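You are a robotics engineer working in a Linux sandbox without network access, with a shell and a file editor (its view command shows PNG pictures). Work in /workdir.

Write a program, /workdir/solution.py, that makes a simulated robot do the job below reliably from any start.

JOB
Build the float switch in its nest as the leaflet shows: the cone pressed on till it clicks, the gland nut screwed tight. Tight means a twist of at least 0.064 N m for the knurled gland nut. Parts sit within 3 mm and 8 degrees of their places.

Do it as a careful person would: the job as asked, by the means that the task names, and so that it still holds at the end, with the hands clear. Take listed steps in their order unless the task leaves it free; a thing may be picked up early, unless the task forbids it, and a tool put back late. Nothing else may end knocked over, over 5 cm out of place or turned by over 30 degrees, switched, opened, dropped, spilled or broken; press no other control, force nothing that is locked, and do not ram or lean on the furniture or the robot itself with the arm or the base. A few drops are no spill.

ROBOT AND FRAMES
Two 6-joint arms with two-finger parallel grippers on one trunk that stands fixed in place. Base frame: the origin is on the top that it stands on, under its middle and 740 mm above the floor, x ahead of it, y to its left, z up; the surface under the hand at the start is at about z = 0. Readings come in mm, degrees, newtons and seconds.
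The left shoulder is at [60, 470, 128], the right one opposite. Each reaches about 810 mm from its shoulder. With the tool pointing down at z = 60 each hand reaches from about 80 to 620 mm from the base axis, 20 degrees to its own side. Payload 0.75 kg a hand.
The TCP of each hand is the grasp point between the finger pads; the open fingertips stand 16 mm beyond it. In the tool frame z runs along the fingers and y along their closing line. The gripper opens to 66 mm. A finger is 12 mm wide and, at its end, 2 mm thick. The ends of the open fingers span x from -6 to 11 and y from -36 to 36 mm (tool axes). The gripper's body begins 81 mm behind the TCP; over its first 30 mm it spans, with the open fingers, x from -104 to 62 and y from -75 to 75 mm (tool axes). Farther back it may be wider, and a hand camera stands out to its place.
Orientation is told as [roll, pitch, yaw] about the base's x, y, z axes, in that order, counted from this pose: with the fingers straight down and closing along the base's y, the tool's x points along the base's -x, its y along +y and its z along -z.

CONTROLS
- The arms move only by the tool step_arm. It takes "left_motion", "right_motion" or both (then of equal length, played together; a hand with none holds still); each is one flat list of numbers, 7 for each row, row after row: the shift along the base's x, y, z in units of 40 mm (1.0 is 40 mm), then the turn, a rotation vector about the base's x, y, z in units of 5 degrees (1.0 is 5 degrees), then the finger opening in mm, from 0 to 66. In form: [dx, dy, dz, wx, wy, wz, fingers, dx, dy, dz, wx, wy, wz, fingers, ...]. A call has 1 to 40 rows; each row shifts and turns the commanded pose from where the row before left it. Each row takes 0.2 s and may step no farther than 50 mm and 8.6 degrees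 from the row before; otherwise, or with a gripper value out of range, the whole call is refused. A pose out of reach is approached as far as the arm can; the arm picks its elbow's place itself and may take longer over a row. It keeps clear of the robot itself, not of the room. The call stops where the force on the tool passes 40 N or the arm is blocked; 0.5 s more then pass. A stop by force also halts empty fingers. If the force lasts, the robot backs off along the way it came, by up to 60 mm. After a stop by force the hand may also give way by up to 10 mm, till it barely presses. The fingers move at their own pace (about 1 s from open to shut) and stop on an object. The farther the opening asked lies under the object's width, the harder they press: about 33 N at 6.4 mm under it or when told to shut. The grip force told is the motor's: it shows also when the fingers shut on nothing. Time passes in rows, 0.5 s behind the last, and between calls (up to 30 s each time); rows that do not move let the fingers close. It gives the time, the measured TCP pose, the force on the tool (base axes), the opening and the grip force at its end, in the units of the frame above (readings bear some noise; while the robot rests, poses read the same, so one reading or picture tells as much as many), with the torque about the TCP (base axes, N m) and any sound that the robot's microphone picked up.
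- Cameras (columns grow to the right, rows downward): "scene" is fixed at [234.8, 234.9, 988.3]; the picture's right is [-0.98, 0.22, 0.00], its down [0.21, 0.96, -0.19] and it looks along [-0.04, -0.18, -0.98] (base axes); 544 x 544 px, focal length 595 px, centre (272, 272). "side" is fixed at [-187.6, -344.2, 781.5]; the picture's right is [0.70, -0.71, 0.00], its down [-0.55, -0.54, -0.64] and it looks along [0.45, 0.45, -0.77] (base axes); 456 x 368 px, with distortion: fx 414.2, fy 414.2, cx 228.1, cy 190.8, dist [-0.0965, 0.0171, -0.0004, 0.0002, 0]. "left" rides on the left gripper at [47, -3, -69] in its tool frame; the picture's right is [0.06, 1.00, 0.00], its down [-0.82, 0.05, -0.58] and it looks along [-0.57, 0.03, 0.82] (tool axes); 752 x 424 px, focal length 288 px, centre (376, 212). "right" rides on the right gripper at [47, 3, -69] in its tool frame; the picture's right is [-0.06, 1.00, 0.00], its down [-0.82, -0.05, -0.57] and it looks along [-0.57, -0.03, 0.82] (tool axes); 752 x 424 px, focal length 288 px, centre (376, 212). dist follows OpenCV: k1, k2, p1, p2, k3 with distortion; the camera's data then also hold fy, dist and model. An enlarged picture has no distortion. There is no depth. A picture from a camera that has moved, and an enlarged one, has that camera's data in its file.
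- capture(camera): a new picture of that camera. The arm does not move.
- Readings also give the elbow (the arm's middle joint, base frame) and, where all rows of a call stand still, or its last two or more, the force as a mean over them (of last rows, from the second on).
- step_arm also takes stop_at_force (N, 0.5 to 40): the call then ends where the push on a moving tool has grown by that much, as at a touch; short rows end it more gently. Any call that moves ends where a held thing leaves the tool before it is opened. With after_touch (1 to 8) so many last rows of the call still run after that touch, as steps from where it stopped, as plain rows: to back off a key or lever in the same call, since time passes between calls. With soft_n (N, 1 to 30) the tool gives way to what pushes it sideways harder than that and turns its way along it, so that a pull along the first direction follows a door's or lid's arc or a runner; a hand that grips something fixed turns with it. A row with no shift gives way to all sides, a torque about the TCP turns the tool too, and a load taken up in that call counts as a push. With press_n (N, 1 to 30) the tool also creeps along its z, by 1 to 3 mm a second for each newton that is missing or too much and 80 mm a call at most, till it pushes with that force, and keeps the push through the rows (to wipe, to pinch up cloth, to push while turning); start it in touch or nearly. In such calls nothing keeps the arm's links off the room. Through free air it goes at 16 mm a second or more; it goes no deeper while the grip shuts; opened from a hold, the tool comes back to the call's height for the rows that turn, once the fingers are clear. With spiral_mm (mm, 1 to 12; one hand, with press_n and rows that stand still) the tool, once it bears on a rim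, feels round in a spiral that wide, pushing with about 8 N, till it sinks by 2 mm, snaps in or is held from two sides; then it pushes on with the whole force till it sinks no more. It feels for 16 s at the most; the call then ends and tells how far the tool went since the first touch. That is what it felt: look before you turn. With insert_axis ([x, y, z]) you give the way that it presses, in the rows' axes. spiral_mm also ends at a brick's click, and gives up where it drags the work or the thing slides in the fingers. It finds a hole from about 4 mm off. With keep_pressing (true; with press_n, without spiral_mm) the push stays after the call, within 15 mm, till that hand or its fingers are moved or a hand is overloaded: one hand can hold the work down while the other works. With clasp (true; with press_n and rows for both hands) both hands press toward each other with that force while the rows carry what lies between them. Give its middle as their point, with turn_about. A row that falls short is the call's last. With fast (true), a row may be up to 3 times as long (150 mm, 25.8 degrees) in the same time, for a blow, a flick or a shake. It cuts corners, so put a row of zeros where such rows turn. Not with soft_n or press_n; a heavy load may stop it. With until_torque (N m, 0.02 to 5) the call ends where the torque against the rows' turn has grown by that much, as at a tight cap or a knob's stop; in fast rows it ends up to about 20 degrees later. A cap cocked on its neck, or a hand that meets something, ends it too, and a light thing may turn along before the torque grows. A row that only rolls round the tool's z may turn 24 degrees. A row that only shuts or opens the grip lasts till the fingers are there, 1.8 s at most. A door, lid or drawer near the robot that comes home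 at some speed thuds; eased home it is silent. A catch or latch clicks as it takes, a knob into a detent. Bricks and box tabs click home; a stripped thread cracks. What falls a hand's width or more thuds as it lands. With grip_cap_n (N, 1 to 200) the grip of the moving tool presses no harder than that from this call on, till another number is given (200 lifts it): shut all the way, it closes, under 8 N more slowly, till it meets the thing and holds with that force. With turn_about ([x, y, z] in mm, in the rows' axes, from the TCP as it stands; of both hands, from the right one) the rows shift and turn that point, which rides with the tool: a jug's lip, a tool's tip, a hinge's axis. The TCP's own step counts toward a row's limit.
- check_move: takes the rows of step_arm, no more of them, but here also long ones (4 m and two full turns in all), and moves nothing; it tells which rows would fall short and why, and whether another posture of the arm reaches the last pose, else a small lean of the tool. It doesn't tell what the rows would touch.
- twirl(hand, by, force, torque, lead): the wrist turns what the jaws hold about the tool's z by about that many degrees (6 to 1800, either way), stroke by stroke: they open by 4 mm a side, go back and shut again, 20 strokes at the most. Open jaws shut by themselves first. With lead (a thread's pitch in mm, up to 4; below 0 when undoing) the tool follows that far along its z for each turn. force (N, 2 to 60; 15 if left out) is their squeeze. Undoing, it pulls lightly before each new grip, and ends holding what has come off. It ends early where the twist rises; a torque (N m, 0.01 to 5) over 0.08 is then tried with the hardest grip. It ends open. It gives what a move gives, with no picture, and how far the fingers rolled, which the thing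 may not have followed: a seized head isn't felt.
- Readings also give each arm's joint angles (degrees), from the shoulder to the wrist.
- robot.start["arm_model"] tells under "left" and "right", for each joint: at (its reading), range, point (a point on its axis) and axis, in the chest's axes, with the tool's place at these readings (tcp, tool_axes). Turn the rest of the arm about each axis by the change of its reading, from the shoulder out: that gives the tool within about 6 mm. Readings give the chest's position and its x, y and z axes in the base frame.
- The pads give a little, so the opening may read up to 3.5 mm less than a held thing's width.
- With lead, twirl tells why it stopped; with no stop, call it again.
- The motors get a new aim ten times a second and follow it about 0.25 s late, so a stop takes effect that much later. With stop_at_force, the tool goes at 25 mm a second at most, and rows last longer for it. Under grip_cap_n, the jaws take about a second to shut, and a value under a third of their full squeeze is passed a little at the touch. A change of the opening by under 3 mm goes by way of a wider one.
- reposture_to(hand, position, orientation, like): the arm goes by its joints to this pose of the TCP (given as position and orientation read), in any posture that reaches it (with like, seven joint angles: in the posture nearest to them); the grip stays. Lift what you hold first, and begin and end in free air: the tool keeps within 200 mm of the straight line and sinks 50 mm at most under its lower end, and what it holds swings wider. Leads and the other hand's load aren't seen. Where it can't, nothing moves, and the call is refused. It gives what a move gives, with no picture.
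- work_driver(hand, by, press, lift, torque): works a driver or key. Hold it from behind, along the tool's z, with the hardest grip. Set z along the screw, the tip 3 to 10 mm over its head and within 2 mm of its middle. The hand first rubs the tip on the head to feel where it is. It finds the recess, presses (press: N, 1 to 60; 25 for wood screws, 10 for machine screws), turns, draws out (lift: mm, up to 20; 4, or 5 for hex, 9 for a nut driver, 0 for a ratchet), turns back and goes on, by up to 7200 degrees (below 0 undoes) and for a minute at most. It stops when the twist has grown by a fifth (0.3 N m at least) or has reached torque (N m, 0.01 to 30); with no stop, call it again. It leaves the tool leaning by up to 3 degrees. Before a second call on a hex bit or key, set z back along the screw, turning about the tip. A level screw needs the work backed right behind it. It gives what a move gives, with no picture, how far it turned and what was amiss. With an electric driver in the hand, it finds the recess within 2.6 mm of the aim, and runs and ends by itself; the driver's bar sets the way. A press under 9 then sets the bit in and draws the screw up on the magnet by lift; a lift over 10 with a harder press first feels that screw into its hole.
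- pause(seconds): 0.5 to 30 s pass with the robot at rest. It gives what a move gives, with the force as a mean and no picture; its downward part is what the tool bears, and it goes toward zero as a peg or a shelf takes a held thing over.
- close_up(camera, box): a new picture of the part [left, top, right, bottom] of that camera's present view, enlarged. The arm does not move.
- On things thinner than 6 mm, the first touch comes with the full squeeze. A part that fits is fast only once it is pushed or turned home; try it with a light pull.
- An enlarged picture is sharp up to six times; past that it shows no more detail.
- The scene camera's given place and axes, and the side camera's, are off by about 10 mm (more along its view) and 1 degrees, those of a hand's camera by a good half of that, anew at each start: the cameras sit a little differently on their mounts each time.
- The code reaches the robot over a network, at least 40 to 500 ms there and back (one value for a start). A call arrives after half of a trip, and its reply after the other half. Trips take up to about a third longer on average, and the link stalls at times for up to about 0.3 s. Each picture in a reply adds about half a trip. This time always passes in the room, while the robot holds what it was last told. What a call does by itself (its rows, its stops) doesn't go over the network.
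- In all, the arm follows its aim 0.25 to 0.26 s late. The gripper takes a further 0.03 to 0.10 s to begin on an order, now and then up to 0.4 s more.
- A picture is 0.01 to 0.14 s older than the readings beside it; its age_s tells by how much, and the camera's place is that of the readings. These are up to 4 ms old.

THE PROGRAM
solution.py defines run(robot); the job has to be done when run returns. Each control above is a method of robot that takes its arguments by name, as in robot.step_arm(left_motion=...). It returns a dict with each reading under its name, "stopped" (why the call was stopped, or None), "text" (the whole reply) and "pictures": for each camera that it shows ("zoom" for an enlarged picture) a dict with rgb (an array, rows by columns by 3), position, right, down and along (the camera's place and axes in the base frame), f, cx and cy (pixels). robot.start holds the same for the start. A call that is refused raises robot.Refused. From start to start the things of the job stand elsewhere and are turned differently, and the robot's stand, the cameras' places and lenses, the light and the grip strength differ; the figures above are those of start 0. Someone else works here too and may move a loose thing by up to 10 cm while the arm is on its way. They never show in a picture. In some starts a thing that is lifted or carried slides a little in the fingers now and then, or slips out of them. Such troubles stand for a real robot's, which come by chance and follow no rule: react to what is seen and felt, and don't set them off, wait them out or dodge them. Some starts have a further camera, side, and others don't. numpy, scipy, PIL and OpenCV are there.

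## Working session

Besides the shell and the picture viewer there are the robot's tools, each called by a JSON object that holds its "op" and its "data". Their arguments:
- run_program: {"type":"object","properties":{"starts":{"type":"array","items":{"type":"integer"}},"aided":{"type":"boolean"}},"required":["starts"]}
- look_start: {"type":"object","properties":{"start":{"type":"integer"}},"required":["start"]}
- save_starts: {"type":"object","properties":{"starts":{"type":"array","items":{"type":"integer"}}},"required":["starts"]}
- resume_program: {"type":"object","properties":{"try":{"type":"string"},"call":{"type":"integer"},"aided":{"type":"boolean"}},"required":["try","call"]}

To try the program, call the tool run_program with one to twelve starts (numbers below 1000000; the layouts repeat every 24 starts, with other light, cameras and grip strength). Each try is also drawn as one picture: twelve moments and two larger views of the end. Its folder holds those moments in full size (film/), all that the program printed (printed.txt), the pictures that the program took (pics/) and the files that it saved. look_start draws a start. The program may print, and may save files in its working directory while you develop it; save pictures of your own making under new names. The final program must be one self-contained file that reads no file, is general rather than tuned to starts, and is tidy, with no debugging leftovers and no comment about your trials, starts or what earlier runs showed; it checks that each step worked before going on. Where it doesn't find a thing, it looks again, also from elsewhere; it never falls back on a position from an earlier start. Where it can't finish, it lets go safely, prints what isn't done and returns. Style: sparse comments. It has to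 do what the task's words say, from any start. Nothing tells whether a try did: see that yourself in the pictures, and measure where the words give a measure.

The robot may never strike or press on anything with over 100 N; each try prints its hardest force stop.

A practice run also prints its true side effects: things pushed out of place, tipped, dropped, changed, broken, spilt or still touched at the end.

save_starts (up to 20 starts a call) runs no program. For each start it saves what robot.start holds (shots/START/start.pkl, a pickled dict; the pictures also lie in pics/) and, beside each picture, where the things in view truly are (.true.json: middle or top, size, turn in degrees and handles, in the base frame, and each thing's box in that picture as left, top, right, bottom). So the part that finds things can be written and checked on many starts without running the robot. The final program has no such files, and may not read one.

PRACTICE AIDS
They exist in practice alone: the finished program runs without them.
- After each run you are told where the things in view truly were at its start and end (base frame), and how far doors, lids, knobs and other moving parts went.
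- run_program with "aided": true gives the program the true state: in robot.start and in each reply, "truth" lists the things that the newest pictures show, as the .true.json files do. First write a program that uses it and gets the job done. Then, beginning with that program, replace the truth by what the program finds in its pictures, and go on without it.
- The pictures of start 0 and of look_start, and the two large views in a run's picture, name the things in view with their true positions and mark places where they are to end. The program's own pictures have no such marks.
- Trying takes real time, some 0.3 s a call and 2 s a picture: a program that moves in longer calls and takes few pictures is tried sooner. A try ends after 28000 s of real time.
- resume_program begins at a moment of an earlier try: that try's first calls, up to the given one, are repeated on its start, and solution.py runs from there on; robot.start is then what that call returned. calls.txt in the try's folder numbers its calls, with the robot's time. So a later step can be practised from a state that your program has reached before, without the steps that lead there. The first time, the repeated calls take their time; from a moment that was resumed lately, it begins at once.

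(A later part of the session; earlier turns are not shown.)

View /workdir/pics/a.png

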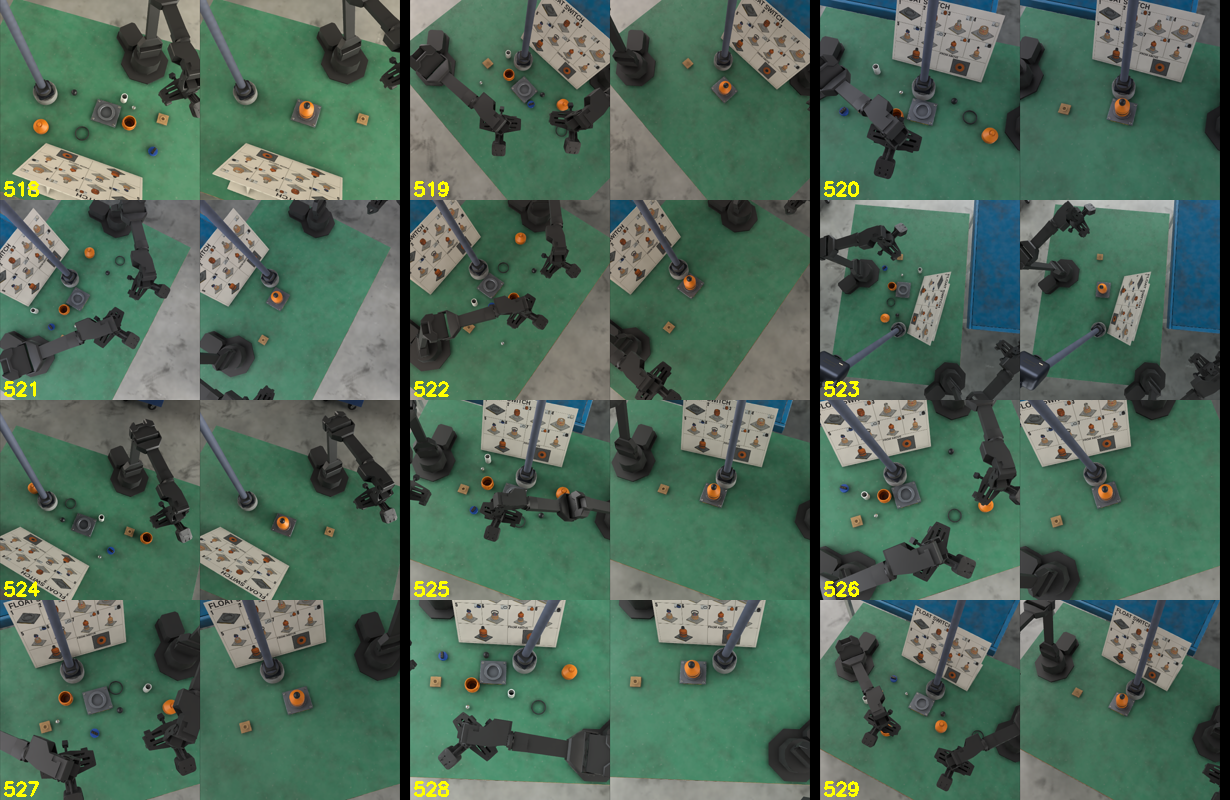

